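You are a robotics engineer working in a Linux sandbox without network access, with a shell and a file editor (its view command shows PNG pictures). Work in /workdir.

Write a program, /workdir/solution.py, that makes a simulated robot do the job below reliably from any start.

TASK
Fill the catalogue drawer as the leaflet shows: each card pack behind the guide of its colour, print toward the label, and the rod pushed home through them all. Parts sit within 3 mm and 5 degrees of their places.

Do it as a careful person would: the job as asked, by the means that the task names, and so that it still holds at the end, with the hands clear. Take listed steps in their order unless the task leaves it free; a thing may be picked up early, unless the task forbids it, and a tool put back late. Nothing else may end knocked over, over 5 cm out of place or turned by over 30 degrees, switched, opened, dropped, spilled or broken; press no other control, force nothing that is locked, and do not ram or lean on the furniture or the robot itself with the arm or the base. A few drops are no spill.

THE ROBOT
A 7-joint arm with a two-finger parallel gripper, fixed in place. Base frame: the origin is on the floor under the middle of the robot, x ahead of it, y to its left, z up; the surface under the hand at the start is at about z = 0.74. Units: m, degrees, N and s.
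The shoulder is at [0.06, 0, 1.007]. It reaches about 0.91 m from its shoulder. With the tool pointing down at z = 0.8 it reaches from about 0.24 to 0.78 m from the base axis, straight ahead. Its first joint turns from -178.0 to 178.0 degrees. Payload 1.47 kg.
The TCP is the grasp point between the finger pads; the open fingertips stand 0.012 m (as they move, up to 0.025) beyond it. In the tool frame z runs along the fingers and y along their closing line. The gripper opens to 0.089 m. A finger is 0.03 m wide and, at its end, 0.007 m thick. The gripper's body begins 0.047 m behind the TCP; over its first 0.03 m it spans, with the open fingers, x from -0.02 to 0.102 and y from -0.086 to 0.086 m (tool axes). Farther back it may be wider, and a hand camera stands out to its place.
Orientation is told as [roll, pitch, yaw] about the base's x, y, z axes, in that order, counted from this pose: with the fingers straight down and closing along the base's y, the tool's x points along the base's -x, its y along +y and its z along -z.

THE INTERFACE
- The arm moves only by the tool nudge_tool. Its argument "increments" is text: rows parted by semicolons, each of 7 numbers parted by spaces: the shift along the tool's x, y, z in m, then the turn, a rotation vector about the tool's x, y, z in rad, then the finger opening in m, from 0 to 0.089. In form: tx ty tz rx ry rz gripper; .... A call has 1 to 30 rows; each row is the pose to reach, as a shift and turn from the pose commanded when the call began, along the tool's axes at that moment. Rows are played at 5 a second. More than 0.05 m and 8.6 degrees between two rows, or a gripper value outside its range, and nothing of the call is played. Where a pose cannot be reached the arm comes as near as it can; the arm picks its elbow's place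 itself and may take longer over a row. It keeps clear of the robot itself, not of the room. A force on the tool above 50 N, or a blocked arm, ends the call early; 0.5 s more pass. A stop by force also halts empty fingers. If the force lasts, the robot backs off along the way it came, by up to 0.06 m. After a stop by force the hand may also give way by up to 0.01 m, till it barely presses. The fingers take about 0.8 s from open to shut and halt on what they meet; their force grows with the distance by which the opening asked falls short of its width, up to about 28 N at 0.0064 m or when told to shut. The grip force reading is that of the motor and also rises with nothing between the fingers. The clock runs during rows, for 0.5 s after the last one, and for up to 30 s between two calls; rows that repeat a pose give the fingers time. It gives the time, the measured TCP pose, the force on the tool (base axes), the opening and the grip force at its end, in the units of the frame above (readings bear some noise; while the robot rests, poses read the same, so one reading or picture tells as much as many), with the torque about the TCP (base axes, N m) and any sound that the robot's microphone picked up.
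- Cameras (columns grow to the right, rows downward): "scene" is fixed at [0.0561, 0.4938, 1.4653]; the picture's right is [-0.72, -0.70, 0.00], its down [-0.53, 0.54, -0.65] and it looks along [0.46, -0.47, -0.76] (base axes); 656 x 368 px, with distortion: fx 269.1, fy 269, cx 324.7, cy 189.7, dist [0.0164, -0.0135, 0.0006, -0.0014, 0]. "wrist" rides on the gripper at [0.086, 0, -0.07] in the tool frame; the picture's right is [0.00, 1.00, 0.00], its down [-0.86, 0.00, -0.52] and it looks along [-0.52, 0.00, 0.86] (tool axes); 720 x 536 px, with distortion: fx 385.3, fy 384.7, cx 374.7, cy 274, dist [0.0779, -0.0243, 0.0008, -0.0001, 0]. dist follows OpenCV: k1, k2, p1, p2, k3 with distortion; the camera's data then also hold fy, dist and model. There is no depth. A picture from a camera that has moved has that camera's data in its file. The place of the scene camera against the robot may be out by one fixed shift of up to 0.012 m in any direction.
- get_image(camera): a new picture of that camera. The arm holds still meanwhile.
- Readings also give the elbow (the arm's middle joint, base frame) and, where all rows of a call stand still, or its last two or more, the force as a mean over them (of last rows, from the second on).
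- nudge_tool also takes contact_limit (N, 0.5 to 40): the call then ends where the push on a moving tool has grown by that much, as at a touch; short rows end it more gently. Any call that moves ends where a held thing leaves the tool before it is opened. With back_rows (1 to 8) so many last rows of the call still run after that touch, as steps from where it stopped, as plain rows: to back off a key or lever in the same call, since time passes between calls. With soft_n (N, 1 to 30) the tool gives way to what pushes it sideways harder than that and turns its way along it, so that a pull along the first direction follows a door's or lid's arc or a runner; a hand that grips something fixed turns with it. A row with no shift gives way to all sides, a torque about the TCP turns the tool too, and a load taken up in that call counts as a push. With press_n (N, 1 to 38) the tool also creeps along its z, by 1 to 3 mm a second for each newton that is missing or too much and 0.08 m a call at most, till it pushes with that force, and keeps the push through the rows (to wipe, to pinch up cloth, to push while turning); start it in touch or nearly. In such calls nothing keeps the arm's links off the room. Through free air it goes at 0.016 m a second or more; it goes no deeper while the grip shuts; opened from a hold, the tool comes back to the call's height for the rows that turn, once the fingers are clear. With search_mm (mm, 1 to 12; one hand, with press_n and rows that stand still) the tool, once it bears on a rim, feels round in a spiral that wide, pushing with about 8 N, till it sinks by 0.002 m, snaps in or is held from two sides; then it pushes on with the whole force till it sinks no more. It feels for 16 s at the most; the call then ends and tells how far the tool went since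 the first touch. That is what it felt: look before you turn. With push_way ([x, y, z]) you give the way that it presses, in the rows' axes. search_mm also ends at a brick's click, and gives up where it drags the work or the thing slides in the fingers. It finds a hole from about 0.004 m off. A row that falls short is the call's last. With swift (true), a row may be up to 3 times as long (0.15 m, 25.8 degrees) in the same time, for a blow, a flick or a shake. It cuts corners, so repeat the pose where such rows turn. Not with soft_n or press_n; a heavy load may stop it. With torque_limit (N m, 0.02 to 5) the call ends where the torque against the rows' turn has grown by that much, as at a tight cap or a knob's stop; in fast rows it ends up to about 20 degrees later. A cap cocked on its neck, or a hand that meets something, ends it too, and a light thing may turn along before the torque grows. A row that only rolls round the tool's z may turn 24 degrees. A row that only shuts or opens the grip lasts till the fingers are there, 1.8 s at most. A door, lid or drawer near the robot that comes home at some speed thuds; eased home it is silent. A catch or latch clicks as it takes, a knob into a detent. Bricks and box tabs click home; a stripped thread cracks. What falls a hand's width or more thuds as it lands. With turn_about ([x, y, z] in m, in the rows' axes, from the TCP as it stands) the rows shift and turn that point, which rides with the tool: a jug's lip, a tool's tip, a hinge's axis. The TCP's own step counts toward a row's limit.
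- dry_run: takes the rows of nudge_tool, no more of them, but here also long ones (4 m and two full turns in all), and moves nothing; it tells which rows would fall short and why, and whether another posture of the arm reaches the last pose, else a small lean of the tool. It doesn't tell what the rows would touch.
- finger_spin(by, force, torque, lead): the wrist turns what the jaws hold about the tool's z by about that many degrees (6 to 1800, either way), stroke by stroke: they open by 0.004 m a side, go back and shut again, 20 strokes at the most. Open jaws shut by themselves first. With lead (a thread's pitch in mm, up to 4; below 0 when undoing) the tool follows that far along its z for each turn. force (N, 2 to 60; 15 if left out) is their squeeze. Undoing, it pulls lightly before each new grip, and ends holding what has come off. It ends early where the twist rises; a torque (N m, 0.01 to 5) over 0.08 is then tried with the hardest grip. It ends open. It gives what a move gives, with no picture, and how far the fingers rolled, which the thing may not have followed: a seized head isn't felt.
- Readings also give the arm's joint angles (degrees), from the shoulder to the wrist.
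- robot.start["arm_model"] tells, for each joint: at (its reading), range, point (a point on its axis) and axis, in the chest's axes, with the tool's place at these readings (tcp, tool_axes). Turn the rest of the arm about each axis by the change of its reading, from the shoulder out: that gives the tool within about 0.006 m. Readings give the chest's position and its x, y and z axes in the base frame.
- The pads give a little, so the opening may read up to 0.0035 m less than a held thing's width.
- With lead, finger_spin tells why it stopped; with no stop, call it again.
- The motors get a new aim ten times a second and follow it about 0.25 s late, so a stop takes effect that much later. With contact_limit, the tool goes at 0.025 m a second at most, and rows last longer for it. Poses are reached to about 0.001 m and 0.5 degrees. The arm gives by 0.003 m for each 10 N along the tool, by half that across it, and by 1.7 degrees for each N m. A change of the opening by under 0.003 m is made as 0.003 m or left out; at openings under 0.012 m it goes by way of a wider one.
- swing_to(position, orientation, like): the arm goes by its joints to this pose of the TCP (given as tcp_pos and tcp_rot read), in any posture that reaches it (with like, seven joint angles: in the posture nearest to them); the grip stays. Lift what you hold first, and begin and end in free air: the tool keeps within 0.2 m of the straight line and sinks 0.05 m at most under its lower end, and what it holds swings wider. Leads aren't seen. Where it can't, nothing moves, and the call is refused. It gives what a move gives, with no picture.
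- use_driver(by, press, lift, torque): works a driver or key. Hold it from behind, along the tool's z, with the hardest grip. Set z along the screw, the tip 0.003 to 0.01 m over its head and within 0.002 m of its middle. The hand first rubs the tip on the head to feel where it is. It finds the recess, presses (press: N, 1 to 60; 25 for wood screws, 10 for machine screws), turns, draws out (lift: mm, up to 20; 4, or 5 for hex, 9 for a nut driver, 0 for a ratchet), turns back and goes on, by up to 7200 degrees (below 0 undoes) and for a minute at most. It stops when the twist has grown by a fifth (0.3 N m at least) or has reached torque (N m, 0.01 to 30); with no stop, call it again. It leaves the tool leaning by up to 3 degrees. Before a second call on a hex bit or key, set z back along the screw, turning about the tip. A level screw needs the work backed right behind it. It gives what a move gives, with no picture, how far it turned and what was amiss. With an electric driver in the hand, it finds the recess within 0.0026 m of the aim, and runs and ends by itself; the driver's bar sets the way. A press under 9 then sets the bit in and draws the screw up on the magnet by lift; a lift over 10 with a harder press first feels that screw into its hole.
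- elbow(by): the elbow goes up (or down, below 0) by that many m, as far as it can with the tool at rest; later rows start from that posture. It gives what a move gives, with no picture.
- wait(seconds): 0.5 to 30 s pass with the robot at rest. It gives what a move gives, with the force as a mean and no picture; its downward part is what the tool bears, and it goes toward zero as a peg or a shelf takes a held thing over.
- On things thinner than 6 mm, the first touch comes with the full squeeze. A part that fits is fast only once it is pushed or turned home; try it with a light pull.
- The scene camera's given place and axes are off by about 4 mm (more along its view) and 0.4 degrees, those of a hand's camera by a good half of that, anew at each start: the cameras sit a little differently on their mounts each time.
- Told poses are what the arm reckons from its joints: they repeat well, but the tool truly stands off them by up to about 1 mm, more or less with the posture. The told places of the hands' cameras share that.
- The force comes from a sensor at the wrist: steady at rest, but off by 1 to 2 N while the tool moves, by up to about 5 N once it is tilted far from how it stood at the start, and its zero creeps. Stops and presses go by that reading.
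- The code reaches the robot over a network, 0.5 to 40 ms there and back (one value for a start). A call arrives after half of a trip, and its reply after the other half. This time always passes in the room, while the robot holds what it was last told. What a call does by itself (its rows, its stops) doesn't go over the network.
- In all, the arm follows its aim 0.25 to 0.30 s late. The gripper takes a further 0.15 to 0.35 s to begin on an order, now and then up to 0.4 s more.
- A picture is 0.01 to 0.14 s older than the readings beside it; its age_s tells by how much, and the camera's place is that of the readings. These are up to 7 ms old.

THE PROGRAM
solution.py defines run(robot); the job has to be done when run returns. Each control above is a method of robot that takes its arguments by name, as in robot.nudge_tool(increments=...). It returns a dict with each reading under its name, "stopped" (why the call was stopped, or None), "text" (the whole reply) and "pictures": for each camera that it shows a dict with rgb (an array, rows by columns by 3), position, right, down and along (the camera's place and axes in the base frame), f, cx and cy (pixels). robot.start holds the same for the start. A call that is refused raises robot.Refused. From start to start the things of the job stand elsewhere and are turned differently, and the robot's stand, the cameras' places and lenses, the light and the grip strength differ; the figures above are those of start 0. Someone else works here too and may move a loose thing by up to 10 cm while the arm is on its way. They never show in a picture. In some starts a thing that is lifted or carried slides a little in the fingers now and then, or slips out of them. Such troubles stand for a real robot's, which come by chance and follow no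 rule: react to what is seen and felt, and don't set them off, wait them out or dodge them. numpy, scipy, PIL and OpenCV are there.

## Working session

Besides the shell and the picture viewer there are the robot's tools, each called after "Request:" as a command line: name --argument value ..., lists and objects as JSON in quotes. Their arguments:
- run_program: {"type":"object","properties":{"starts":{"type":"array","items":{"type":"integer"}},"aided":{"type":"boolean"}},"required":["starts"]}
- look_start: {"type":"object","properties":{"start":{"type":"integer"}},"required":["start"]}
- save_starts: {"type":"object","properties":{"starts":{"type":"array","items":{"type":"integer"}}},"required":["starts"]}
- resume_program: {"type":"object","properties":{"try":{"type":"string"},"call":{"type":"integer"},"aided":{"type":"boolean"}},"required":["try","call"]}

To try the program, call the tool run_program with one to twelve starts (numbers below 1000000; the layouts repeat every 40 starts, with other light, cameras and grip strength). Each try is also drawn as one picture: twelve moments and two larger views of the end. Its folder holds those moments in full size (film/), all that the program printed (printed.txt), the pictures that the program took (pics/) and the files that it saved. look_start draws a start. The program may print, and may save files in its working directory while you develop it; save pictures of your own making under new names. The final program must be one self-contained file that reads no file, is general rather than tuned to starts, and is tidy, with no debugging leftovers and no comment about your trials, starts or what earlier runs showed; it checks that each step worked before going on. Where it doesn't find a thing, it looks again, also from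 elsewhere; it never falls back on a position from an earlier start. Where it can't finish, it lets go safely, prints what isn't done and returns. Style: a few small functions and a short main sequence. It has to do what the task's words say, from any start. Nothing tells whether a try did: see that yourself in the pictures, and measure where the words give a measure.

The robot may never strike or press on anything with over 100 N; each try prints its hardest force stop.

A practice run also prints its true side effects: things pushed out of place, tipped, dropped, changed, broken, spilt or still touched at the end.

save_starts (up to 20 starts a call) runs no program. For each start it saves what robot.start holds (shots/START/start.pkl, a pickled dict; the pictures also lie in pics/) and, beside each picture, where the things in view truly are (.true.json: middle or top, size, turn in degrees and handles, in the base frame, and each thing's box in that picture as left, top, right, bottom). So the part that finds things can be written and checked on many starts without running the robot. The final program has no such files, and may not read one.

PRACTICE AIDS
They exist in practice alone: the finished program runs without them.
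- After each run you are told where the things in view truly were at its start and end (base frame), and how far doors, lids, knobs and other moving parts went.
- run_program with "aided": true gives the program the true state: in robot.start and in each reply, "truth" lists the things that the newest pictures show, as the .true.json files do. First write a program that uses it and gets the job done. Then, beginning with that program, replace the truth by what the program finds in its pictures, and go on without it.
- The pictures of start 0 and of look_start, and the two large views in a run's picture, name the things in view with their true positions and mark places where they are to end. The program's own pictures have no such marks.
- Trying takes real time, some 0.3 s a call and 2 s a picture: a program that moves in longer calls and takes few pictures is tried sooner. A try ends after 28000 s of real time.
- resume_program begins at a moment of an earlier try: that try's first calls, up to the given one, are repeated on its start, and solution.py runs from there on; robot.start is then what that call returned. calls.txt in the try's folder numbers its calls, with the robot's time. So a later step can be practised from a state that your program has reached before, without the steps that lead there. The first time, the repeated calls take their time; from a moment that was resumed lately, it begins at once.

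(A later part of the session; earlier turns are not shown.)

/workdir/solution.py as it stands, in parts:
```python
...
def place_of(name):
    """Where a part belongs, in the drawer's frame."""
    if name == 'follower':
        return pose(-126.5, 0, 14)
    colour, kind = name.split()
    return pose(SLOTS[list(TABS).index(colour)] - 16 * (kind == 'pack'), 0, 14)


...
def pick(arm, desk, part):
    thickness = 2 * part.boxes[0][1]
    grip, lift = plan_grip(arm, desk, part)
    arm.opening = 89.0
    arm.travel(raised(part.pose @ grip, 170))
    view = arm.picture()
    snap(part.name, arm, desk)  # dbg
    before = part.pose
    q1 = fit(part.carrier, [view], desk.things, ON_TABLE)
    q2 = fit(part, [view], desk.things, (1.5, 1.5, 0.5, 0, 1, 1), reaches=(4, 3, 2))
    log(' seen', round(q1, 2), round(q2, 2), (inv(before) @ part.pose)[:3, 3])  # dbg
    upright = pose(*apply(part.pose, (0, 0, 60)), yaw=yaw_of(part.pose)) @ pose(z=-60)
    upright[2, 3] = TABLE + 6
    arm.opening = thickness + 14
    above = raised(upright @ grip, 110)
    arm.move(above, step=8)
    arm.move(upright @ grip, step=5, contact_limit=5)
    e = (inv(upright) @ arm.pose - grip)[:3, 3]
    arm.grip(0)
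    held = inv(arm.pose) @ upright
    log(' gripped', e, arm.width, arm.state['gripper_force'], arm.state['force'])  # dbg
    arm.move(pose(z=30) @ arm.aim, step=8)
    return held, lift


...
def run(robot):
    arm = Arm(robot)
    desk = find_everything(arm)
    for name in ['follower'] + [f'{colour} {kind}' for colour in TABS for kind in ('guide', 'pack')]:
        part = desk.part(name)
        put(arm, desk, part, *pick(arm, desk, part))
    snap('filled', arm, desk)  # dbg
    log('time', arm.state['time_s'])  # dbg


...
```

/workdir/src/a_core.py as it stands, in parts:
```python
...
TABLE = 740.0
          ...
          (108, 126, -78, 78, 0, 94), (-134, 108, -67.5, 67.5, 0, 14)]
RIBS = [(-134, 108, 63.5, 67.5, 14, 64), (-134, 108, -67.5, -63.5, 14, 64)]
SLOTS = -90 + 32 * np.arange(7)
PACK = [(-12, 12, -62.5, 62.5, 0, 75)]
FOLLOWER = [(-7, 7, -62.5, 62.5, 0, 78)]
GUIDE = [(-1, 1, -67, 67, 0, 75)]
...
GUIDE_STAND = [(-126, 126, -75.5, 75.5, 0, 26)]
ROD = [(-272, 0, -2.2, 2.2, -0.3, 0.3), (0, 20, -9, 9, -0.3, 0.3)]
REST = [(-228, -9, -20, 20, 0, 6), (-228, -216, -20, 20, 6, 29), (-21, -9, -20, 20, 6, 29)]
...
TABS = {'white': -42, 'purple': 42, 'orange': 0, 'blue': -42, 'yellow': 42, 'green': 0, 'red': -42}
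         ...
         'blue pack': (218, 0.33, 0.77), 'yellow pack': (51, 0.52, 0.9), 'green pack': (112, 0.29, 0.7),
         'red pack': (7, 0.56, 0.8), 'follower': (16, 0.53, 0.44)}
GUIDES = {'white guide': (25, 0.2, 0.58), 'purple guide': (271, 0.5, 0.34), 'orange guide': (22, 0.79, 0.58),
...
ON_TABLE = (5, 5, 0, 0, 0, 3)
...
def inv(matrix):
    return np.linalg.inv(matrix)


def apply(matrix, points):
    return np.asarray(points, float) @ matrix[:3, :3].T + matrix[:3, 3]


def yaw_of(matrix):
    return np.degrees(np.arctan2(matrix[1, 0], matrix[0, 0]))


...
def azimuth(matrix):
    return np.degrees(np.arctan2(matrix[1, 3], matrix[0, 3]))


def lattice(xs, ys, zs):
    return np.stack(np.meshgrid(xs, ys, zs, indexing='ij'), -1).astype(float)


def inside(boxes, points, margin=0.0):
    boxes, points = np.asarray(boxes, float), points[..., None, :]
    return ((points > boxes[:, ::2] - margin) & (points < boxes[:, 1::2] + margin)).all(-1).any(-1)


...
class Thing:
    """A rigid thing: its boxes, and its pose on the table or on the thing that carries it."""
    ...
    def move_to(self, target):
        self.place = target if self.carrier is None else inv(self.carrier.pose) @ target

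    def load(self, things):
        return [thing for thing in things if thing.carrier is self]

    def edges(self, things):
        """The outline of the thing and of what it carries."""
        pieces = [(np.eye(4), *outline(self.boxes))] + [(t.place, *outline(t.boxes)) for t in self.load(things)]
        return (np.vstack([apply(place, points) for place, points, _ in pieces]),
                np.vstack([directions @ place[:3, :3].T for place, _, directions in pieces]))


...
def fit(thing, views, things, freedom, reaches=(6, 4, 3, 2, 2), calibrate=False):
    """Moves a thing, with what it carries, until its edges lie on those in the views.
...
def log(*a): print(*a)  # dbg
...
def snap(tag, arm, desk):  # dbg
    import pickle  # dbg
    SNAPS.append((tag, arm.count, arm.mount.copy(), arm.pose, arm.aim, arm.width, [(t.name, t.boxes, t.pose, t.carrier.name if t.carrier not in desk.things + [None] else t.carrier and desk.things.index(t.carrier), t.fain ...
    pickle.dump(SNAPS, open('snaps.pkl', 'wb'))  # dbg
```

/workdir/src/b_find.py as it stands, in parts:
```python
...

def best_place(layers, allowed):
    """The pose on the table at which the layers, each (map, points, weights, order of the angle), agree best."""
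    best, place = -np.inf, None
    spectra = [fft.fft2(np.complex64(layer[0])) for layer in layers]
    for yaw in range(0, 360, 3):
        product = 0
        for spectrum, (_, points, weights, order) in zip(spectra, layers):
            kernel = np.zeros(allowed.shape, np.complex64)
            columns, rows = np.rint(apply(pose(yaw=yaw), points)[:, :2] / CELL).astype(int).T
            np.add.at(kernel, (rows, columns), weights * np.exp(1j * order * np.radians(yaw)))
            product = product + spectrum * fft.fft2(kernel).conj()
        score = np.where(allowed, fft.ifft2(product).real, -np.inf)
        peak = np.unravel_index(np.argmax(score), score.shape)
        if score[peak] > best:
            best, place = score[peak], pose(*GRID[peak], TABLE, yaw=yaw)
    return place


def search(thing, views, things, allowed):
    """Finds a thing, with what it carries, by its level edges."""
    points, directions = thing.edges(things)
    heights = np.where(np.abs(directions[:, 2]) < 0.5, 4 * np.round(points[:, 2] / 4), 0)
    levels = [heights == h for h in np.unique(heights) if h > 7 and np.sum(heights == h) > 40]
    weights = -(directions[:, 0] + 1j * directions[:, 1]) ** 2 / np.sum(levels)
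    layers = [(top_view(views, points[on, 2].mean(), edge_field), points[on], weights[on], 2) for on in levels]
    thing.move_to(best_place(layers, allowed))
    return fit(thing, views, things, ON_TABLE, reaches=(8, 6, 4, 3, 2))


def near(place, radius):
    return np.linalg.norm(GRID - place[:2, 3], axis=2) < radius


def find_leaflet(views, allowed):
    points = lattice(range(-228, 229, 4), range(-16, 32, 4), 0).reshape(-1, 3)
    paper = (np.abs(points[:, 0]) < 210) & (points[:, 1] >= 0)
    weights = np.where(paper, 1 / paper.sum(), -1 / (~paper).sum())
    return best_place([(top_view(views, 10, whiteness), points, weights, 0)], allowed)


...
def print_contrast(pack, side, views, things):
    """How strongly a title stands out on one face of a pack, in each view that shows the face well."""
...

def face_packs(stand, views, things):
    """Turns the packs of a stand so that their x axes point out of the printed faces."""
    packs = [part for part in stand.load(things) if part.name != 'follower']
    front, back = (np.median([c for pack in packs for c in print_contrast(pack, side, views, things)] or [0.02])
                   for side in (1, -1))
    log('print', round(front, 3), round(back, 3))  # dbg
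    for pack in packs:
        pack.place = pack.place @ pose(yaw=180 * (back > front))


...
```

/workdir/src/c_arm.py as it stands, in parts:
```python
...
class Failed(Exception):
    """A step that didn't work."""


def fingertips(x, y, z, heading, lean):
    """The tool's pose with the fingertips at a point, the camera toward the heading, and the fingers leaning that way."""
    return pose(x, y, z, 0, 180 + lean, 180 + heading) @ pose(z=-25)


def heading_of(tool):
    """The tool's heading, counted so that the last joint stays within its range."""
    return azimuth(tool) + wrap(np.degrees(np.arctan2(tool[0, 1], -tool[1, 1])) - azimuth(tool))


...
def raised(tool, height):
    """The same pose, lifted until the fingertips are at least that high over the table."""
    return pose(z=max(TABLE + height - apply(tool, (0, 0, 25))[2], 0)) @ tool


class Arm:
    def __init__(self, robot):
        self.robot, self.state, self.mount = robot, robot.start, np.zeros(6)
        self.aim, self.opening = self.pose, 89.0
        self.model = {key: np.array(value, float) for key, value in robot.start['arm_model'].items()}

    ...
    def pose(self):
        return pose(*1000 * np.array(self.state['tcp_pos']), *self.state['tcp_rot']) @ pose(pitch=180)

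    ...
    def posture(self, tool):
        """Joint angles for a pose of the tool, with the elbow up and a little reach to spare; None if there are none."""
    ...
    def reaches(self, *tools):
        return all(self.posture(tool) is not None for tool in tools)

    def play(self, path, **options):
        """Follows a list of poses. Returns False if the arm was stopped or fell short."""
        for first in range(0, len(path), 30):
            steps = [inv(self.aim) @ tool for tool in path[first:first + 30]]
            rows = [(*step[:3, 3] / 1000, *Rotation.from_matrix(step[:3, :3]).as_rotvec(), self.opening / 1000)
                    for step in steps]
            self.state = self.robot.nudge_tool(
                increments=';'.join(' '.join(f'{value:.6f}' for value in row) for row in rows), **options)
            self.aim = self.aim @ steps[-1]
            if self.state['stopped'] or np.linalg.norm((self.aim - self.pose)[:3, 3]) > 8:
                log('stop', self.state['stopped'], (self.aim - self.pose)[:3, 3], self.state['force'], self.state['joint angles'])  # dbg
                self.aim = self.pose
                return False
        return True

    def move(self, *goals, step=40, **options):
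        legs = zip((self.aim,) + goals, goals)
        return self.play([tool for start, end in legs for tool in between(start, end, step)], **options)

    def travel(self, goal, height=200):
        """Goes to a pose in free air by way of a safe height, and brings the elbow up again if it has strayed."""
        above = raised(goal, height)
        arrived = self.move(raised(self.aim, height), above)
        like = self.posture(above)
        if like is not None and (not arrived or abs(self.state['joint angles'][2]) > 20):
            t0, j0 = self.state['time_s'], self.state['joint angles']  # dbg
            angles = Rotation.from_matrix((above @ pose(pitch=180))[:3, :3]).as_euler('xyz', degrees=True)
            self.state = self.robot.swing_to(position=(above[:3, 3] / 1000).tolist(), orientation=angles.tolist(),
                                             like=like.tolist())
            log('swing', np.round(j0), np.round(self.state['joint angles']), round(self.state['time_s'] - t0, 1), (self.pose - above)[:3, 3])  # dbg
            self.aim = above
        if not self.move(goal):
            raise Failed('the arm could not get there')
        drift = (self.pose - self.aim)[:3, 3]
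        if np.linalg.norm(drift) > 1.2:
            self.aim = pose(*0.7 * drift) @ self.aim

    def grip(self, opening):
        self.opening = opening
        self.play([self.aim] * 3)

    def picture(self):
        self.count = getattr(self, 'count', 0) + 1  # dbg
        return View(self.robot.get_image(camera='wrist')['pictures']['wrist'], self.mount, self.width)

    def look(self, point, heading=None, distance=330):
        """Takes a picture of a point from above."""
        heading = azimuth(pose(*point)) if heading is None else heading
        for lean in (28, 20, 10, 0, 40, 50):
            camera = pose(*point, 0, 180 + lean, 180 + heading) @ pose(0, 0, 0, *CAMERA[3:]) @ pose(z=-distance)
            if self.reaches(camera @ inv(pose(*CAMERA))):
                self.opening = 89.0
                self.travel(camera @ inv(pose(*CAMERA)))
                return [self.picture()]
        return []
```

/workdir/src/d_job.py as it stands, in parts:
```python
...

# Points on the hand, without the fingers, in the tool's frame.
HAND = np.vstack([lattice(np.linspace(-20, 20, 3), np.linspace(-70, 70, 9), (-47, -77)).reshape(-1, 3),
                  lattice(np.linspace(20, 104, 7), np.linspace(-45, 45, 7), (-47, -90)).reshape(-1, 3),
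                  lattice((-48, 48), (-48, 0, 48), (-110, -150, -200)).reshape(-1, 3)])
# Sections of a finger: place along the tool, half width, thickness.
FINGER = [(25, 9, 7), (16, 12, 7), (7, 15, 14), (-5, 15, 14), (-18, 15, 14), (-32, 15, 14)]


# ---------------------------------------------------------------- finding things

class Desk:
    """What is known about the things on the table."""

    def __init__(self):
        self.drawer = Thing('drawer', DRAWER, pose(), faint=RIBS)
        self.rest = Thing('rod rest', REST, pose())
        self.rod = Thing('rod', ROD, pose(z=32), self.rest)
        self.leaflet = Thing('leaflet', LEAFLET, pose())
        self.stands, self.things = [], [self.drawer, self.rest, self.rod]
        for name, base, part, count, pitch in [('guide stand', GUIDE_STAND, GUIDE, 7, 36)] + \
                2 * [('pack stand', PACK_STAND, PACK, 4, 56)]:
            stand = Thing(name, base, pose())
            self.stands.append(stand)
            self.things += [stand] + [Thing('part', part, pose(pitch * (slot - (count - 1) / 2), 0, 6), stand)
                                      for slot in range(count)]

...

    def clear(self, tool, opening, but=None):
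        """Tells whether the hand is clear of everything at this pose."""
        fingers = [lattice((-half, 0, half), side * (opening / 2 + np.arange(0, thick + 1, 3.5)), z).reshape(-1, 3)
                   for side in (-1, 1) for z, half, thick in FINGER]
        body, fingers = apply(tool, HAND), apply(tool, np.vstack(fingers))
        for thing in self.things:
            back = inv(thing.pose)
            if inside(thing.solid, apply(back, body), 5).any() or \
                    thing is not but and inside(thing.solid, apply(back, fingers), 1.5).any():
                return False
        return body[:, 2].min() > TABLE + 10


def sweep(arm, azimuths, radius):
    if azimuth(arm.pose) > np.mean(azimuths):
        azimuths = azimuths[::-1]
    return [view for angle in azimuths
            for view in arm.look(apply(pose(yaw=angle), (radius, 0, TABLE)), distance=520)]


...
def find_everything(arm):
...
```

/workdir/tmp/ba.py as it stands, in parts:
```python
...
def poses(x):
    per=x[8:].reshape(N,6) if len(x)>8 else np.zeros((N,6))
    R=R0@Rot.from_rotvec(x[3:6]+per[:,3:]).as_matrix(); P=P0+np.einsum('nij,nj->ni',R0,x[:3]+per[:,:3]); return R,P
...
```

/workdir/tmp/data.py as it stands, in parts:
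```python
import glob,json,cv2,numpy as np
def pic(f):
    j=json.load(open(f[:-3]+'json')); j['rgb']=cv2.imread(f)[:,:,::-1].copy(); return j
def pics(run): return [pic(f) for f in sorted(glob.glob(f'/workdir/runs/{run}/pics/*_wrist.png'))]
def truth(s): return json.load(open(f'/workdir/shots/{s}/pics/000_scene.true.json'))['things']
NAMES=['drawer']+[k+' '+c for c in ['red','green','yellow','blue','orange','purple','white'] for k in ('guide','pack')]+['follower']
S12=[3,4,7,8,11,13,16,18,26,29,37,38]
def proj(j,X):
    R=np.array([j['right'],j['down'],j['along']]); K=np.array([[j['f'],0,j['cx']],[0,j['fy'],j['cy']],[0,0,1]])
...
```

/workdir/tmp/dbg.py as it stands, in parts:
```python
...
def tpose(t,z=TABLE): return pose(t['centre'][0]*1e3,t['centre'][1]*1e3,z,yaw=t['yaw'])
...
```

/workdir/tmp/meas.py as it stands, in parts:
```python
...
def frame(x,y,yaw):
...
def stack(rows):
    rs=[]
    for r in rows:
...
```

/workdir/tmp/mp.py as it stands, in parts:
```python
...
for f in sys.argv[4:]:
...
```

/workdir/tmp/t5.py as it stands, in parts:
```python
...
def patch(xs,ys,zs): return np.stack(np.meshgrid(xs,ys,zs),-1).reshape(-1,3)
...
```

View /workdir/tmp/a.png

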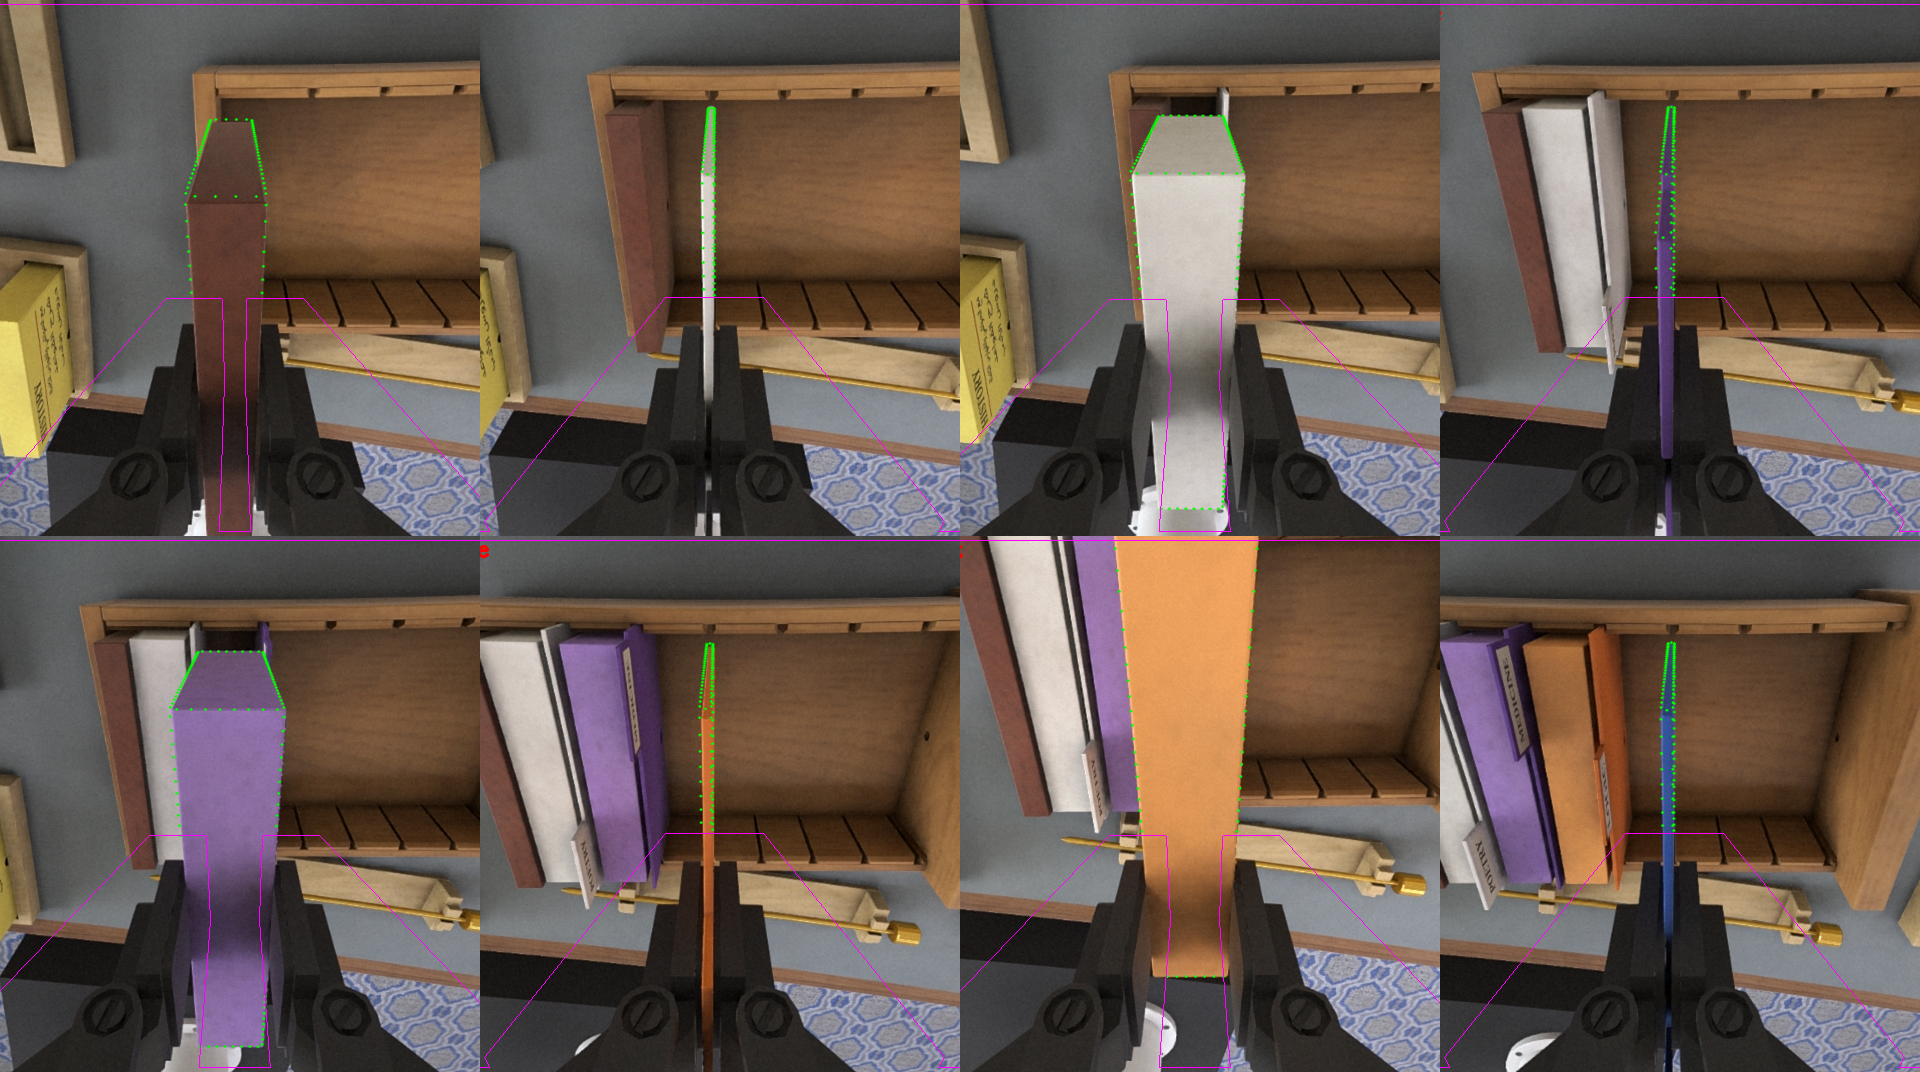

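```bash
cd /workdir; python tmp/mp.py tmp/a.png 3 0.75 $(ls runs/014_start0/pics/*wrist.png | tail -5 | head -3)
```

```text
(no output)
```

View /workdir/tmp/a.png

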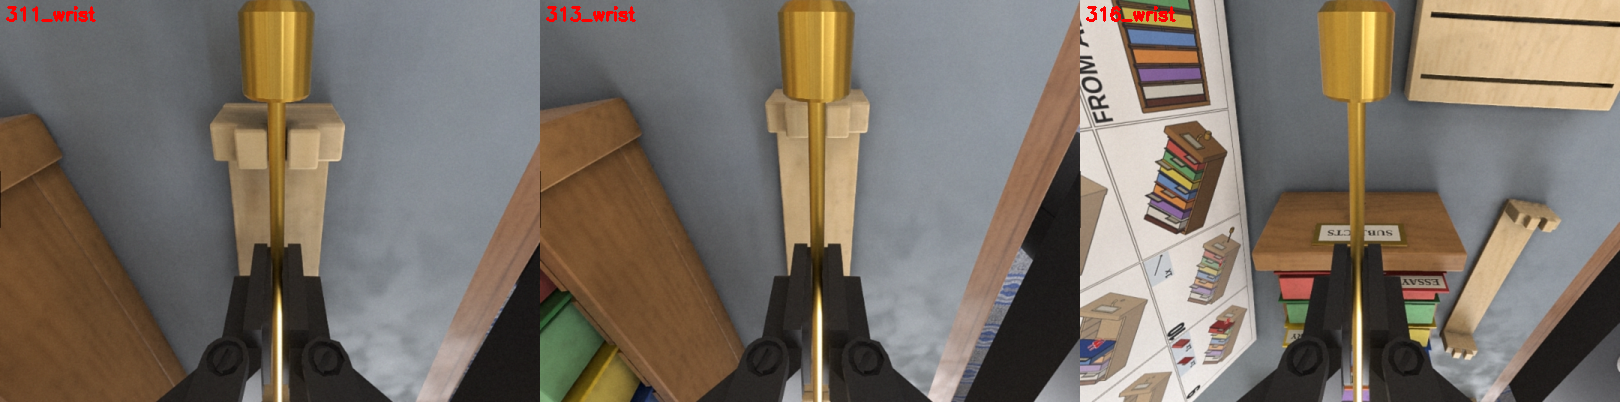

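```bash
cd /workdir/src; python - <<'EOF'
import re
s=open('a_core.py').read()
s=s.replace("""RIBS = [(-134, 108, 63.5, 67.5, 14, 64), (-134, 108, -67.5, -63.5, 14, 64)]
""","""RIBS_AND_PULL = [(-134, 108, 63.5, 67.5, 14, 64), (-134, 108, -67.5, -63.5, 14, 64), (126, 145, -3, 3, 43, 58)]
CONTENTS = [(-134, 108, -67, 67, 14, 108)]
""")
s=s.replace("ROD = [(-272, 0, -2.2, 2.2, -0.3, 0.3)","ROD = [(-272, 0, -2.4, 2.4, -0.3, 0.3)")
s=s.replace('''    def load(self, things):''','''    def hand_over(self, carrier):
        where, self.carrier = self.pose, carrier
        self.move_to(where)

    def load(self, things):''')
s=s.replace('''def lattice(xs, ys, zs):
    return np.stack(np.meshgrid(xs, ys, zs, indexing='ij'), -1).astype(float)
''','''def apart(first, second):
    return np.linalg.norm((first - second)[:3, 3])


def lattice(xs, ys, zs):
    return np.stack(np.meshgrid(xs, ys, zs, indexing='ij'), -1).astype(float)


def cloud(xs, ys, zs):
    return lattice(xs, ys, zs).reshape(-1, 3)
''')
s=s.replace('''    def edges(self, things):''','''    def meets(self, points, margin):
        return inside(self.solid, apply(inv(self.pose), points), margin).any()

    def edges(self, things):''')
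s=s.replace("t.carrier.name if t.carrier not in desk.things + [None] else","'hand' if t.carrier is arm else")
open('a_core.py','w').write(s)

s=open('b_find.py').read()
s=s.replace("def best_place(layers, allowed):","def best_place(layers, allowed, yaws=range(0, 360, 3)):").replace("    for yaw in range(0, 360, 3):\n","    for yaw in yaws:\n")
s=s.replace("def search(thing, views, things, allowed):","def search(thing, views, things, *where):").replace("best_place(layers, allowed))","best_place(layers, *where))")
s=s.replace("lattice(range(-228, 229, 4), range(-16, 32, 4), 0).reshape(-1, 3)","cloud(range(-228, 229, 4), range(-16, 32, 4), 0)")
s=s.replace('''    patch = lattice((-1.2, 1.2), range(-56, 57, 8), (64, 68, 72)) if box[1] < 2 else \\
        lattice((-3, 0, 3), range(-56, 57, 8), box[5] + 0.1)
    points = apply(part.pose, patch.reshape(-1, 3))''','''    across, heights = ((-1.2, 1.2), (64, 68, 72)) if box[1] < 2 else ((-3, 0, 3), box[5] + 0.1)
    points = apply(part.pose, cloud(across, range(-56, 57, 8), heights))''')
a=s.index('def face_packs(')
s=s[:a]+'''def turn_round(parts):
    for part in parts:
        part.place = part.place @ pose(yaw=180)


def face_packs(stand, views, things):
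    """Turns the parts of a pack stand so that their x axes point out of the printed faces."""
    packs = [part for part in stand.load(things) if part.name != 'follower']
    front, back = (np.median([c for pack in packs for c in print_contrast(pack, side, views, things)] or [0.02])
                   for side in (1, -1))
    log('print', round(front, 3), round(back, 3))  # dbg
    if back > front:
        turn_round(stand.load(things))


def face_guides(stand, views, things):
    """Adds the tabs, and turns the guides so that their tabs are on the sides that the leaflet shows."""
    scores = []
    for guide in stand.load(things):
        middle = TABS[guide.name.split()[0]]
        rim = [(-1, 1, middle - 22.5, middle + 22.5, 93.5, 94)]
        scores.append([fit(Thing('tab', rim, guide.pose @ pose(yaw=turn)), views, [], (1, 0, 0, 0, 0, 0), (3, 2))
                       for turn in (0, 180)])
        guide.boxes = GUIDE + [(*rim[0][:4], 75, 94)]
    log('tabs', np.round(np.diff(scores)[:, 0], 2).tolist())  # dbg
    if np.diff(scores).sum() > 0:
        turn_round(stand.load(things))
'''
open('b_find.py','w').write(s)

s=open('c_arm.py').read()
s=s.replace('''    """A step that didn't work."""
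''','''    """A step that didn't work."""


class Dropped(Failed):
    """What the fingers held has left them."""
''')
s=s.replace("self.aim, self.opening = self.pose, 89.0","self.aim, self.opening, self.held = self.pose, 89.0, 0.0")
s=s.replace('''            if self.state['stopped'] or np.linalg.norm((self.aim - self.pose)[:3, 3]) > 8:
''','''            if self.opening == 0 and self.width < self.held / 2:
                log('DROPPED', self.state['text'], self.pose[:3, 3])  # dbg
                self.aim, self.held = self.pose, 0.0
                raise Dropped('a part slipped out of the fingers')
            if self.state['stopped'] or apart(self.aim, self.pose) > 8:
''')
s=s.replace("log('stop', self.state['stopped'], (self.aim - self.pose)[:3, 3], self.state['force'], self.state['joint angles'])","log('  stop', str(self.state['stopped'])[:70], (self.aim - self.pose)[:3, 3], self.state['force'])")
s=s.replace('''        self.opening = opening
        self.play([self.aim] * 3)
''','''        self.opening, self.held = opening, 0.0
        self.play([self.aim] * 3)
        self.held = self.width if opening == 0 and self.width > 1 else 0.0
''')
s=s.replace('''                self.opening = 89.0
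                self.travel(camera''','''                self.opening = 0 if self.held else 89.0
                self.travel(camera''')
s=s.replace("            t0, j0 = self.state['time_s'], self.state['joint angles']  # dbg\n","")
s=re.sub(r"            log\('swing'.*\n","",s)
open('c_arm.py','w').write(s)

s=open('d_job.py').read()
a=s.index('# Points on the hand'); b=s.index('# ---------------------------------------------------------------- finding')
s=s[:a]+'''# Points on the hand, without the fingers, in the tool's frame.
HAND = np.vstack([cloud((-20, 0, 20), np.linspace(-70, 70, 9), (-47, -77)),
                  cloud(np.linspace(20, 104, 7), np.linspace(-45, 45, 7), (-47, -90)),
                  cloud((-48, 48), (-48, 0, 48), (-110, -150, -200))])
# Places along a finger, with its thickness there.
FINGER = {25: 7, 16: 7, 7: 14, -5: 14, -18: 14, -32: 14}


def clear(tool, opening, things, but=None):
    """Tells whether the hand is clear of the things at this pose."""
    fingers = [cloud((-15, 0, 15), side * (opening / 2 + np.arange(0, thickness + 1, 3.5)), z)
               for side in (-1, 1) for z, thickness in FINGER.items()]
    body, fingers = apply(tool, HAND), apply(tool, np.vstack(fingers))
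    return body[:, 2].min() > TABLE + 10 and \\
        not any(thing.meets(body, 5) or thing is not but and thing.meets(fingers, 1.5) for thing in things)


'''+s[b:]
s=s.replace("faint=RIBS)","faint=RIBS_AND_PULL)")
a=s.index('    def clear(self'); b=s.index('def sweep(')
s=s[:a]+'''    def when_filled(self):
        """What will stand on the table when only the rod is left to do, the drawer first."""
        return [Thing('drawer', self.drawer.solid + CONTENTS, self.drawer.pose), self.rest, self.leaflet, *self.stands]


'''+s[b:]
s+='''

def stands_still(arm, desk, thing, view):
    """Fits a thing on the table to a new picture. If it has been moved, finds it anew and returns False."""
    before = thing.pose
    quality = fit(thing, [view], desk.things, ON_TABLE)
    log('  ', thing.name, round(quality, 2), (inv(before) @ thing.pose)[:2, 3], round(yaw_of(inv(before) @ thing.pose), 1))  # dbg
    if quality > 0.42 and apart(before, thing.pose) < 5:
        return True
    thing.move_to(before)
    find_again(arm, desk, thing)
    return apart(before, thing.pose) < 2 and abs(yaw_of(inv(before) @ thing.pose)) < 1


def find_again(arm, desk, thing):
    """Looks for a thing round the place where it stood, if need be from several sides."""
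    before, views = thing.pose, []
    for x, y in ((0, 0), (-90, -60), (90, -60), (0, 90)):
        views += arm.look(apply(before, (x, y, 60)), distance=360)
        quality = search(thing, views, desk.things, near(before, 150), yaw_of(before) + np.arange(-60, 61, 3)) \\
            if views else 0
        log('AGAIN', thing.name, round(quality, 2), (inv(before) @ thing.pose)[:2, 3], round(yaw_of(inv(before) @ thing.pose), 1))  # dbg
        snap('again', arm, desk)  # dbg
        if quality > 0.42:
            return
    raise Failed(f'the {thing.name} was not found again')
'''
open('d_job.py','w').write(s)
EOF
rm e_parts.py
cat > e_parts.py <<'EOF'
from d_job import *


# ---------------------------------------------------------------- guides and packs

def place_of(name):
    """Where a part belongs, in the drawer's frame."""
    if name == 'follower':
        return pose(-126.5, 0, 14)
    colour, kind = name.split()
    return pose(SLOTS[list(TABS).index(colour)] - 16 * (kind == 'pack'), 0, 14)


def thickness_of(part):
    return 2 * part.boxes[0][1]


def plan_grip(arm, desk, part):
    """The best pose of the tool on a part, and how far above its place the part has to be let go; or None."""
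    thickness, top = thickness_of(part), part.boxes[0][5]
    places = part.pose, desk.drawer.pose @ place_of(part.name)
    turns = {side: max(abs(heading_of(place @ fingertips(0, 0, 0, 90 * side, 0)) - azimuth(place)) for place in places)
             for side in (1, -1)}
    options = itertools.product((1, -1), range(-30, 51, 10), (0, -20, 20, -38, 38, -44, 44),
                                (11,) if 'pack' in part.name else (28, 20, 12))

    def effort(option):
        side, lean, y, depth = option
        return abs(lean - 4) + abs(y) / 2 - depth / 2 + max(turns[side] - 90, 0) / 2

    for side, lean, y, depth in sorted(options, key=effort):
        grip = fingertips(0, y, top - depth, 90 * side, lean)
        if clear(part.pose @ grip, thickness + 14, desk.things, part) and \
                arm.reaches(*(pose(z=z) @ place @ grip for z in (130, 0) for place in places)):
            for lift in range(23):
                if clear(pose(z=lift) @ places[1] @ grip, thickness + 6, desk.things, part):
                    log(part.name, 'grip', side, lean, y, depth, 'lift', lift, 't', arm.state['time_s'])  # dbg
                    return grip, lift
    return None


def pick(arm, desk, part):
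    """Takes a part from its stand. Returns how far above its place it has to be let go."""
    for _ in range(4):
        plan = plan_grip(arm, desk, part)
        if plan is None:
            draw_near(arm, desk, part.carrier)
            continue
        grip, lift = plan
        arm.opening = 89.0
        arm.travel(raised(part.pose @ grip, 170), 170 if apart(part.pose, arm.pose) < 250 else 200)
        view = arm.picture()
        if not stands_still(arm, desk, part.carrier, view):
            continue
        quality = fit(part, [view], desk.things, (1.5, 1.5, 0.5, 0, 1, 1), reaches=(4, 3, 2))
        snap(part.name, arm, desk)  # dbg
        log('   part', round(quality, 2))  # dbg
        if quality < 0.4:
            raise Failed(f'the {part.name} is not in its stand')
        part.move_to(pose(*apply(part.pose, (0, 0, 60))[:2], TABLE + 6, yaw=yaw_of(part.pose)))
        arm.opening = thickness_of(part) + 14
        arm.move(raised(part.pose @ grip, 110), step=8)
        if arm.move(part.pose @ grip, step=5, contact_limit=5):
            arm.grip(0)
            log('   gripped', round(arm.width, 1), arm.state['gripper_force'], arm.state['force'])  # dbg
            if abs(arm.width - thickness_of(part)) < 1.5:
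                part.hand_over(arm)
                arm.move(pose(z=30) @ arm.aim, step=8)
                return lift
            arm.grip(thickness_of(part) + 14)
    raise Failed(f'the {part.name} could not be taken')


def lower(arm, desk, part, lift):
    """Lowers the held part into its place, a guide with one corner first. Returns False if it catches."""
    x = place_of(part.name)[0, 3]

    def at(y, z, tilt=0.0):
        return desk.drawer.pose @ pose(x, y + 67, z, -tilt) @ pose(y=-67) @ inv(part.place)

    def where():  # dbg
        m = inv(desk.drawer.pose @ place_of(part.name)) @ part.pose  # dbg
        return m[:3, 3], Rotation.from_matrix(m[:3, :3]).as_euler('xyz', True), arm.state['force']  # dbg

    if 'guide' not in part.name:
        arm.move(at(0, 112 if 'pack' in part.name else 72), step=10)
        ok = arm.move(at(0, 14.5 + lift), step=4, contact_limit=4)  # dbg
        log('   down', ok, *where())  # dbg
        return ok
    arm.move(at(-2, 72, 4), step=10)
    if not arm.move(at(-2, 64, 4), at(-1.5, 59, 4), step=2, contact_limit=10):
        return False
    touched = not arm.move(at(4, 59, 4), step=0.8, contact_limit=1.5)
    log('   corner', touched, *where())  # dbg
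    y = apply(inv(desk.drawer.pose) @ part.pose, (0, 67, 0))[1] - 67
    ok = touched and arm.move(at(y + 0.6, 54, 3.5), at(y + 0.2, 46), step=2, contact_limit=10) and \
        arm.move(at(y, 14.5 + lift), step=5, contact_limit=10)
    log('   down', ok, *where())  # dbg
    return ok


def put(arm, desk, part, lift):
    place = place_of(part.name)
    for _ in range(4):
        arm.travel(desk.drawer.pose @ pose(z=104) @ place @ inv(part.place), 170 if apart(part.pose, desk.drawer.pose @ place) < 120 else 200)
        view = arm.picture()
        snap(part.name, arm, desk)  # dbg
        if not stands_still(arm, desk, desk.drawer, view):
            continue
        held = part.place
        quality = fit(part, [view], desk.things, (1, 3, 1, 1, 0.5, 0.5), reaches=(12, 8, 4, 3))
        d = inv(held) @ part.place  # dbg
        log('   hand', round(quality, 2), d[:3, 3], Rotation.from_matrix(d[:3, :3]).as_euler('xyz', True), round(arm.width, 1))  # dbg
        part.place = held
        if lower(arm, desk, part, lift):
            break
        arm.picture()  # dbg
        snap('caught', arm, desk)  # dbg
        arm.move(pose(z=30) @ arm.aim, step=8)
    else:
        raise Failed(f'the {part.name} does not go in')
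    arm.grip(thickness_of(part) + 6)
    part.carrier, part.place = desk.drawer, place
    arm.move(raised(arm.aim, 125), step=15)
    arm.opening = 89.0
    arm.move(raised(arm.aim, 180), step=12)
    view = arm.picture()
    stands_still(arm, desk, desk.drawer, view)
    quality = fit(part, [view], desk.things, (3, 2, 3, 1, 1, 1))
    snap(part.name, arm, desk)  # dbg
    d = inv(place) @ part.place  # dbg
    log('   placed', round(quality, 2), d[:3, 3], Rotation.from_matrix(d[:3, :3]).as_euler('xyz', True))  # dbg
EOF
cat > f_rod.py <<'EOF'
from e_parts import *


# ---------------------------------------------------------------- the rod

def rod_place(depth):
    """The rod's pose in the drawer's frame, with its tip that deep in the hole."""
    return pose(398 - depth, 0, 24)


def rod_grip(roll):
    return pose(roll=roll) @ fingertips(-70, 0, -10, 0, 0)


def rod_push(depth, roll):
    """The tool's pose in the drawer's frame, with the shut fingers at the knob."""
    return rod_place(depth) @ pose(roll=roll) @ fingertips(35.5, 0, -7, 0, np.interp(depth, (160, 240), (0, -15)))


def plan_rod(arm, desk):
    """How far the hand is rolled about the rod to take it and to put it in; None if there is no way."""
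    things, drawer, rolls = desk.when_filled(), desk.drawer.pose, (0, 15, -15, 30, -30)
    way = apply(drawer, cloud(range(130, 441, 10), (-12, 0, 12), 16))
    if any(thing.meets(way, 10) for thing in things[1:]):
        return None

    def first_roll(poses):
        return next((roll for roll in rolls if all(clear(tool, 20, things) for tool in poses(roll)) and
                     arm.reaches(raised(poses(roll)[0], 130), *poses(roll))), None)

    put_roll = first_roll(lambda roll: [drawer @ rod_place(depth) @ rod_grip(roll) for depth in (-25, 70, 150)] +
                          [drawer @ rod_push(272, roll)])
    take_roll = None if put_roll is None else first_roll(lambda roll: [desk.rod.pose @ rod_grip(roll)])
    return None if take_roll is None else (take_roll, put_roll)


def take_rod(arm, desk):
    rod = desk.rod
    for _ in range(4):
        plan = plan_rod(arm, desk)
        log('rod plan', plan, 't', arm.state['time_s'])  # dbg
        if plan is None:
            raise Failed('the rod has no free way in')
        view, = arm.look(apply(rod.pose, (-100, 0, 0)), heading_of(rod.pose @ rod_grip(0)), distance=260)
        if not stands_still(arm, desk, desk.rest, view):
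            continue
        quality = fit(rod, [view], desk.things, (5, 1, 0, 0, 0, 0.5))
        log('   rod', round(quality, 2), rod.place[:3, 3])  # dbg
        snap('rod', arm, desk)  # dbg
        goal = rod.pose @ rod_grip(plan[0])
        arm.opening = 20.0
        arm.travel(raised(goal, 130), 170)
        arm.move(raised(goal, 55), step=10)
        if arm.move(goal, step=5, contact_limit=5):
            arm.grip(0)
            if abs(arm.width - 4.8) < 1.5:
                rod.hand_over(arm)
                rod.place[1] = 0, np.sign(rod.place[1, 1]), 0, 0
                arm.picture()  # dbg
                snap('rod gripped', arm, desk)  # dbg
                arm.move(pose(z=30) @ arm.aim, step=8)
                return plan[1] - plan[0], plan[1]
            arm.grip(20)
    raise Failed('the rod could not be taken')


def insert_rod(arm, desk, turn):
    rod = desk.rod

    def at(depth, z=0.0):
        return desk.drawer.pose @ pose(z=z) @ rod_place(depth) @ pose(roll=turn) @ inv(rod.place)

    for _ in range(3):
        arm.travel(at(130, 140))
        view = arm.picture()
        snap('rod over', arm, desk)  # dbg
        if stands_still(arm, desk, desk.drawer, view):
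            break
    arm.move(at(-25, 110), step=25)
    arm.move(at(-25), step=12)
    arm.move(at(-8), step=4)
    ok = arm.move(at(20), step=2, contact_limit=4) and arm.move(at(150), step=4, contact_limit=5)
    log('   rod in', ok, apply(inv(desk.drawer.pose) @ rod.pose, (-272, 0, 0)), arm.state['force'], arm.state['ft_torque'])  # dbg
    if not ok:
        arm.picture()  # dbg
        raise Failed('the rod does not go in')
    arm.grip(16)
    rod.hand_over(desk.drawer)
    arm.move(raised(arm.aim, 70), step=10)


def push_rod(arm, desk, roll):
    def at(depth):
        return desk.drawer.pose @ rod_push(depth, roll)

    arm.opening = 0
    arm.move(raised(at(135), 70), step=20)
    arm.move(at(135), step=8)
    arm.move(at(160), at(240), at(266), step=4, contact_limit=8)
    arm.move(at(275), step=1, contact_limit=4)
    depth = 433.5 - apply(inv(desk.drawer.pose) @ arm.pose, (0, 0, 25))[0]
    log('   pushed', round(depth, 1), arm.state['force'])  # dbg
    arm.aim = arm.pose
    arm.move(at(depth - 20), step=8)
    arm.move(raised(arm.aim, 130), step=20)
    if depth < 270:
        raise Failed('the rod is not home')
EOF
cat > g_room.py <<'EOF'
from f_rod import *


# ---------------------------------------------------------------- making room

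def drawer_grip(arm, desk, places):
    """A pose of the tool on a side wall of the empty drawer that is within reach at each of its places; or None."""
    grips = [fingertips(22, 68.5 * side, 34, heading, lean) for lean in (0, 15, -15) for side in (1, -1)
             for heading in (0, 180)]
    grips.sort(key=lambda grip: np.hypot(*(places[0] @ grip)[:2, 3]))
    return next((grip for grip in grips if clear(places[0] @ grip, 30, desk.things, desk.drawer) and
                 arm.reaches(*(raised(place @ grip, z) for z in (0, 130) for place in places))), None)


def plan_drawer(arm, desk):
    """The nearest place for the drawer at which it can be filled and the rod has a free way in."""
    drawer, start = desk.drawer, desk.drawer.pose
    rim = cloud(np.linspace(-144, 126, 19), np.linspace(-78, 78, 11), (10, 32))
    others = [desk.rod] + desk.when_filled()[1:]
    moves = [move for move in itertools.product(range(-40, 41, 10), range(-40, 41, 10), range(-27, 28, 3))
             if np.hypot(*move[:2]) < 43]
    try:
        for x, y, turn in sorted(moves, key=lambda move: np.hypot(*move[:2]) + 2 * abs(move[2])):
            drawer.move_to(start @ pose(x, y, yaw=turn))
            crowded = any(thing.meets(apply(drawer.pose, rim), 10) for thing in others)
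            if (not crowded or x == y == turn == 0) and plan_rod(arm, desk) and all(
                    any(arm.reaches(drawer.pose @ fingertips(end, 0, 215, 90 * side, 20)) for side in (1, -1))
                    for end in (-126, 102)):
                log('drawer move', x, y, turn)  # dbg
                return drawer.pose
    finally:
        drawer.move_to(start)
    raise Failed('there is no room for the rod')


def make_room(arm, desk):
    """Shifts the empty drawer a little if the rod could not go in where it stands."""
    drawer = desk.drawer
    for _ in range(5):
        goal = plan_drawer(arm, desk)
        if np.allclose(goal, drawer.pose):
            return
        grip = drawer_grip(arm, desk, (drawer.pose, goal))
        if grip is None:
            break
        if not stands_still(arm, desk, drawer, *arm.look(apply(drawer.pose, (0, 0, 60)))):
            continue
        arm.opening = 30.0
        arm.travel(raised(drawer.pose @ grip, 110))
        if arm.move(drawer.pose @ grip, step=5, contact_limit=5):
            arm.grip(0)
            arm.move(pose(z=12) @ arm.aim, step=3)
            arm.move(pose(z=12) @ goal @ grip, step=6)
            arm.move(goal @ grip, step=3)
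            arm.grip(30)
            drawer.move_to(goal)
        arm.move(raised(arm.aim, 110), step=15)
        find_again(arm, desk, drawer)
    raise Failed('the drawer could not be shifted')


def draw_near(arm, desk, stand):
    """Draws a stand a little toward the robot, with the fingertips pressed on its top."""
    raise Failed('out of reach')
EOF
cat > m_main.py <<'EOF'
from g_room import *


def run(robot):
    arm = Arm(robot)
    desk = find_everything(arm)
    snap('survey', arm, desk)  # dbg
    try:
        make_room(arm, desk)
        for name in ['follower'] + [f'{colour} {kind}' for colour in TABS for kind in ('guide', 'pack')]:
            part = desk.part(name)
            put(arm, desk, part, pick(arm, desk, part))
        turn, roll = take_rod(arm, desk)
        insert_rod(arm, desk, turn)
        push_rod(arm, desk, roll)
        print('Done.')
    except Failed as failure:
        print('Not done:', failure)
        snap('failed', arm, desk)  # dbg
        p = arm.pose  # dbg
        arm.picture(); robot.get_image(camera='scene'); arm.look((*p[:2, 3], TABLE), distance=400)  # dbg
EOF
sed -i '1i import itertools\n' a_core.py
cat > ../tmp/lay.py <<'EOF'
import sys; sys.path.insert(0,'/workdir/tmp')
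from dbg import *
import a_core,b_find,c_arm,d_job,e_parts,f_rod,g_room
from g_room import *
RL=pickle.load(open('/workdir/tmp/RL.pkl','rb'))
class R: pass
def mk(s,k=None):
    r=R(); r.start=pickle.load(open(f'/workdir/shots/{s}/start.pkl','rb')); arm=Arm(r); desk=Desk(); desk.things.append(desk.leaflet)
    T=truth(s); N=dict(zip(NAMES,T)); desk.drawer.move_to(tpose(N['drawer']))
    groups=[['guide '+c for c in TABS],['pack '+c for c in ('yellow','orange','white','green')],['follower']+['pack '+c for c in ('blue','red','purple')]]
    for st,g in zip(desk.stands,groups):
        st.move_to(pose(*np.mean([N[n]['centre'][:2] for n in g],0)*1e3,TABLE,yaw=N[g[0]]['yaw']))
        for p,n in zip(st.load(desk.things),g):
            p.name=' '.join(n.split()[::-1]); p.move_to(tpose(N[n],TABLE+6))
            if 'guide' in n: m=TABS[n.split()[1]]; p.boxes=GUIDE+[(-1,1,m-22.5,m+22.5,75,94)]
            if n=='follower': p.boxes=FOLLOWER
    if s in RL and k is None: rest,L=RL[s]
    else:
        rng=np.random.default_rng(s+100*(k or 0))
        for _ in range(200):
            a,b=rng.choice([x for x in RL if x!=37],2); off=lambda q: pose(*(desk.drawer.pose-tpose(truth(q)[0]))[:3,3])
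            rest,L=off(a)@RL[a][0],off(b)@RL[b][1]; desk.rest.move_to(rest); desk.leaflet.move_to(L)
            pts=np.vstack([apply(rest,cloud(range(-272,21,10),(-20,20),(10,))),apply(L,cloud(range(-210,211,10),(0,30,60),(10,)))])
            if not any(t.meets(pts,15) for t in [desk.drawer]+desk.stands): break
    desk.rest.move_to(rest); desk.leaflet.move_to(L)
    return arm,desk
if __name__=='__main__':
    import time
    out=[]
    for m in (e_parts,g_room): m.log=lambda *a: out.append(a)
    for s in map(int,sys.argv[1:]) if sys.argv[1:] else range(40):
        arm,desk=mk(s); t=time.time(); out.clear()
        try: desk.drawer.move_to(plan_drawer(arm,desk)); mv=out[-1][1:]; pr=plan_rod(arm,desk)
        except Failed: mv=pr='FAIL'
        t=time.time()-t; bad=[]; out.clear()
        for n in ['follower']+[f'{c} {k}' for c in TABS for k in ('guide','pack')]:
            p=desk.part(n)
            if plan_grip(arm,desk,p) is None: bad.append(n)
            p.carrier,p.place=desk.drawer,place_of(n)
        print(s,mv,pr,round(t,1),bad,'leans',sorted({o[3] for o in out}),'sides',sorted({o[2] for o in out}),'maxlift',max([o[7] for o in out]+[0]),flush=True)
EOF
cd ..; time python tmp/lay.py
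```

```text
0 (0, 0, 0) (0, 0) 0.0 [] leans [0] sides [1] maxlift 19
1 (0, 0, 3) (0, 15) 0.0 [] leans [0, 10] sides [1] maxlift 21
2 (0, -10, -18) (0, 0) 0.2 ['purple pack', 'red pack'] leans [0, 10] sides [1] maxlift 19
3 (0, 0, 3) (0, 30) 0.1 ['red pack'] leans [0, 10, 20] sides [1] maxlift 20
4 (0, 0, 12) (0, 0) 0.1 [] leans [0] sides [1] maxlift 19
5 (0, 0, 0) (0, 15) 0.0 [] leans [0, 10] sides [1] maxlift 21
6 (0, 0, 21) (0, 0) 0.2 [] leans [0, 10] sides [1] maxlift 19
7 (0, 0, 15) (0, 15) 0.1 ['purple pack', 'red pack'] leans [0, 10] sides [1] maxlift 19
8 (0, 0, 12) (0, 0) 0.1 [] leans [0] sides [1] maxlift 19
9 (0, 0, 12) (0, 0) 0.1 [] leans [0] sides [1] maxlift 19
10 (0, 0, 0) (0, 0) 0.0 ['red pack'] leans [0, 10, 20] sides [1] maxlift 20
11 (0, 0, 12) (0, 30) 0.1 ['purple guide', 'green guide'] leans [0, 10, 30] sides [1] maxlift 22
12 (0, 0, 6) (0, 0) 0.0 [] leans [0] sides [1] maxlift 19
13 (0, 0, 0) (0, 15) 0.0 [] leans [0] sides [1] maxlift 19
14 (-20, 10, -6) (0, 30) 4.6 ['red pack'] leans [0, 10, 20] sides [1] maxlift 22
15 (0, 0, 24) (0, 0) 0.2 ['purple pack', 'red pack'] leans [0, 10] sides [1] maxlift 19
16 (0, 0, -18) (0, 30) 7.7 ['green guide', 'red pack'] leans [0, 10, 20] sides [1] maxlift 20
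17 (0, 0, 0) (0, 15) 0.0 [] leans [0, 10] sides [1] maxlift 21
18 (0, 20, 21) (0, 0) 0.5 [] leans [-30, -20, -10, 0, 10] sides [-1, 1] maxlift 21
19 (0, 0, 6) (0, 30) 0.1 [] leans [0, 10, 20] sides [1] maxlift 21
20 (0, 0, 6) (0, 15) 0.0 [] leans [0] sides [1] maxlift 19
21 (0, 0, 3) (0, 15) 0.0 [] leans [0, 10] sides [1] maxlift 21
22 (0, 0, 9) (0, 0) 0.0 [] leans [0, 10] sides [1] maxlift 21
23 (0, 0, 21) (0, 0) 0.2 [] leans [0, 10] sides [1] maxlift 21
24 (0, 0, 9) (0, 0) 0.0 [] leans [0, 10] sides [1] maxlift 21
25 (0, 0, 6) (0, 0) 0.0 [] leans [0] sides [1] maxlift 19
26 FAIL FAIL 2.9 [] leans [0, 10] sides [1] maxlift 22
27 (0, 0, 0) (0, 0) 0.0 [] leans [0, 10] sides [1] maxlift 19
28 (0, 0, 0) (0, 15) 0.0 [] leans [0] sides [1] maxlift 19
29 FAIL FAIL 0.6 [] leans [0] sides [-1] maxlift 19
30 (0, 0, 0) (0, 15) 0.0 [] leans [0, 10] sides [1] maxlift 21
31 (0, 0, 6) (0, 0) 0.0 [] leans [0] sides [1] maxlift 19
32 (0, 0, 21) (0, 30) 0.2 ['red pack'] leans [0, 10, 20] sides [1] maxlift 20
33 (0, 0, 0) (0, 15) 0.0 ['purple pack', 'red pack'] leans [0, 10] sides [1] maxlift 19
34 (0, 0, 0) (0, 0) 0.0 [] leans [0] sides [1] maxlift 19
35 (0, 0, -21) (0, 0) 0.2 [] leans [0, 10] sides [1] maxlift 19
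36 (0, 0, 3) (15, 0) 0.0 [] leans [0, 10] sides [1] maxlift 21
37 (0, 0, 0) (0, 15) 0.0 ['red pack'] leans [0, 10, 20] sides [1] maxlift 20
38 (0, 0, 0) (0, 15) 0.0 ['purple pack', 'red pack'] leans [0, 10, 20] sides [1] maxlift 20
39 (-10, 0, -27) (0, 0) 0.4 [] leans [0, 10] sides [1] maxlift 21
real	1m51.454s
user	1m50.095s
sys	0m0.184s
```

```bash
cd /workdir; cat > tmp/t15.py <<'EOF'
from lay import *
arm,desk=mk(0); print(arm.model['range'].T)
for z in (20,70,165,200):
    row=[]
    for lean in (0,10,20,30,40):
        r=600
        while arm.reaches(fingertips(r,0,TABLE+z,0,lean)): r+=4
        row.append((r-4,arm.posture(fingertips(r-4,0,TABLE+z,0,lean))[3].round()))
    print(z,[(a,int(b)) for a,b in row])
for s in (2,3,7,10,38,37):
    arm,desk=mk(s); print(s,[(n,round(np.hypot(*desk.part(n).pose[:2,3])),round(azimuth(desk.part(n).pose)),round(yaw_of(desk.part(n).pose))) for n in ('red pack','purple pack')])
EOF
cd tmp; python t15.py
```

```text
[[-175. -116. -175.   -3. -175.  -95. -175.]
 [ 175.  118.  175.  181.  175.  178.  175.]]
20 [(776, 30), (824, 23), (864, 31), (900, 29), (928, 28)]
70 [(772, 30), (820, 30), (864, 30), (900, 34), (932, 30)]
165 [(752, 33), (804, 30), (852, 30), (896, 28), (932, 25)]
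200 [(744, 28), (796, 25), (844, 30), (888, 31), (928, 24)]
2 [('red pack', 768, 29, -105), ('purple pack', 809, 32, -105)]
3 [('red pack', 746, 25, -108), ('purple pack', 785, 28, -108)]
7 [('red pack', 773, 30, -99), ('purple pack', 810, 33, -99)]
10 [('red pack', 762, 30, -98), ('purple pack', 798, 33, -98)]
38 [('red pack', 809, 26, -89), ('purple pack', 834, 29, -89)]
37 [('red pack', 744, 63, -61), ('purple pack', 777, 67, -61)]
```

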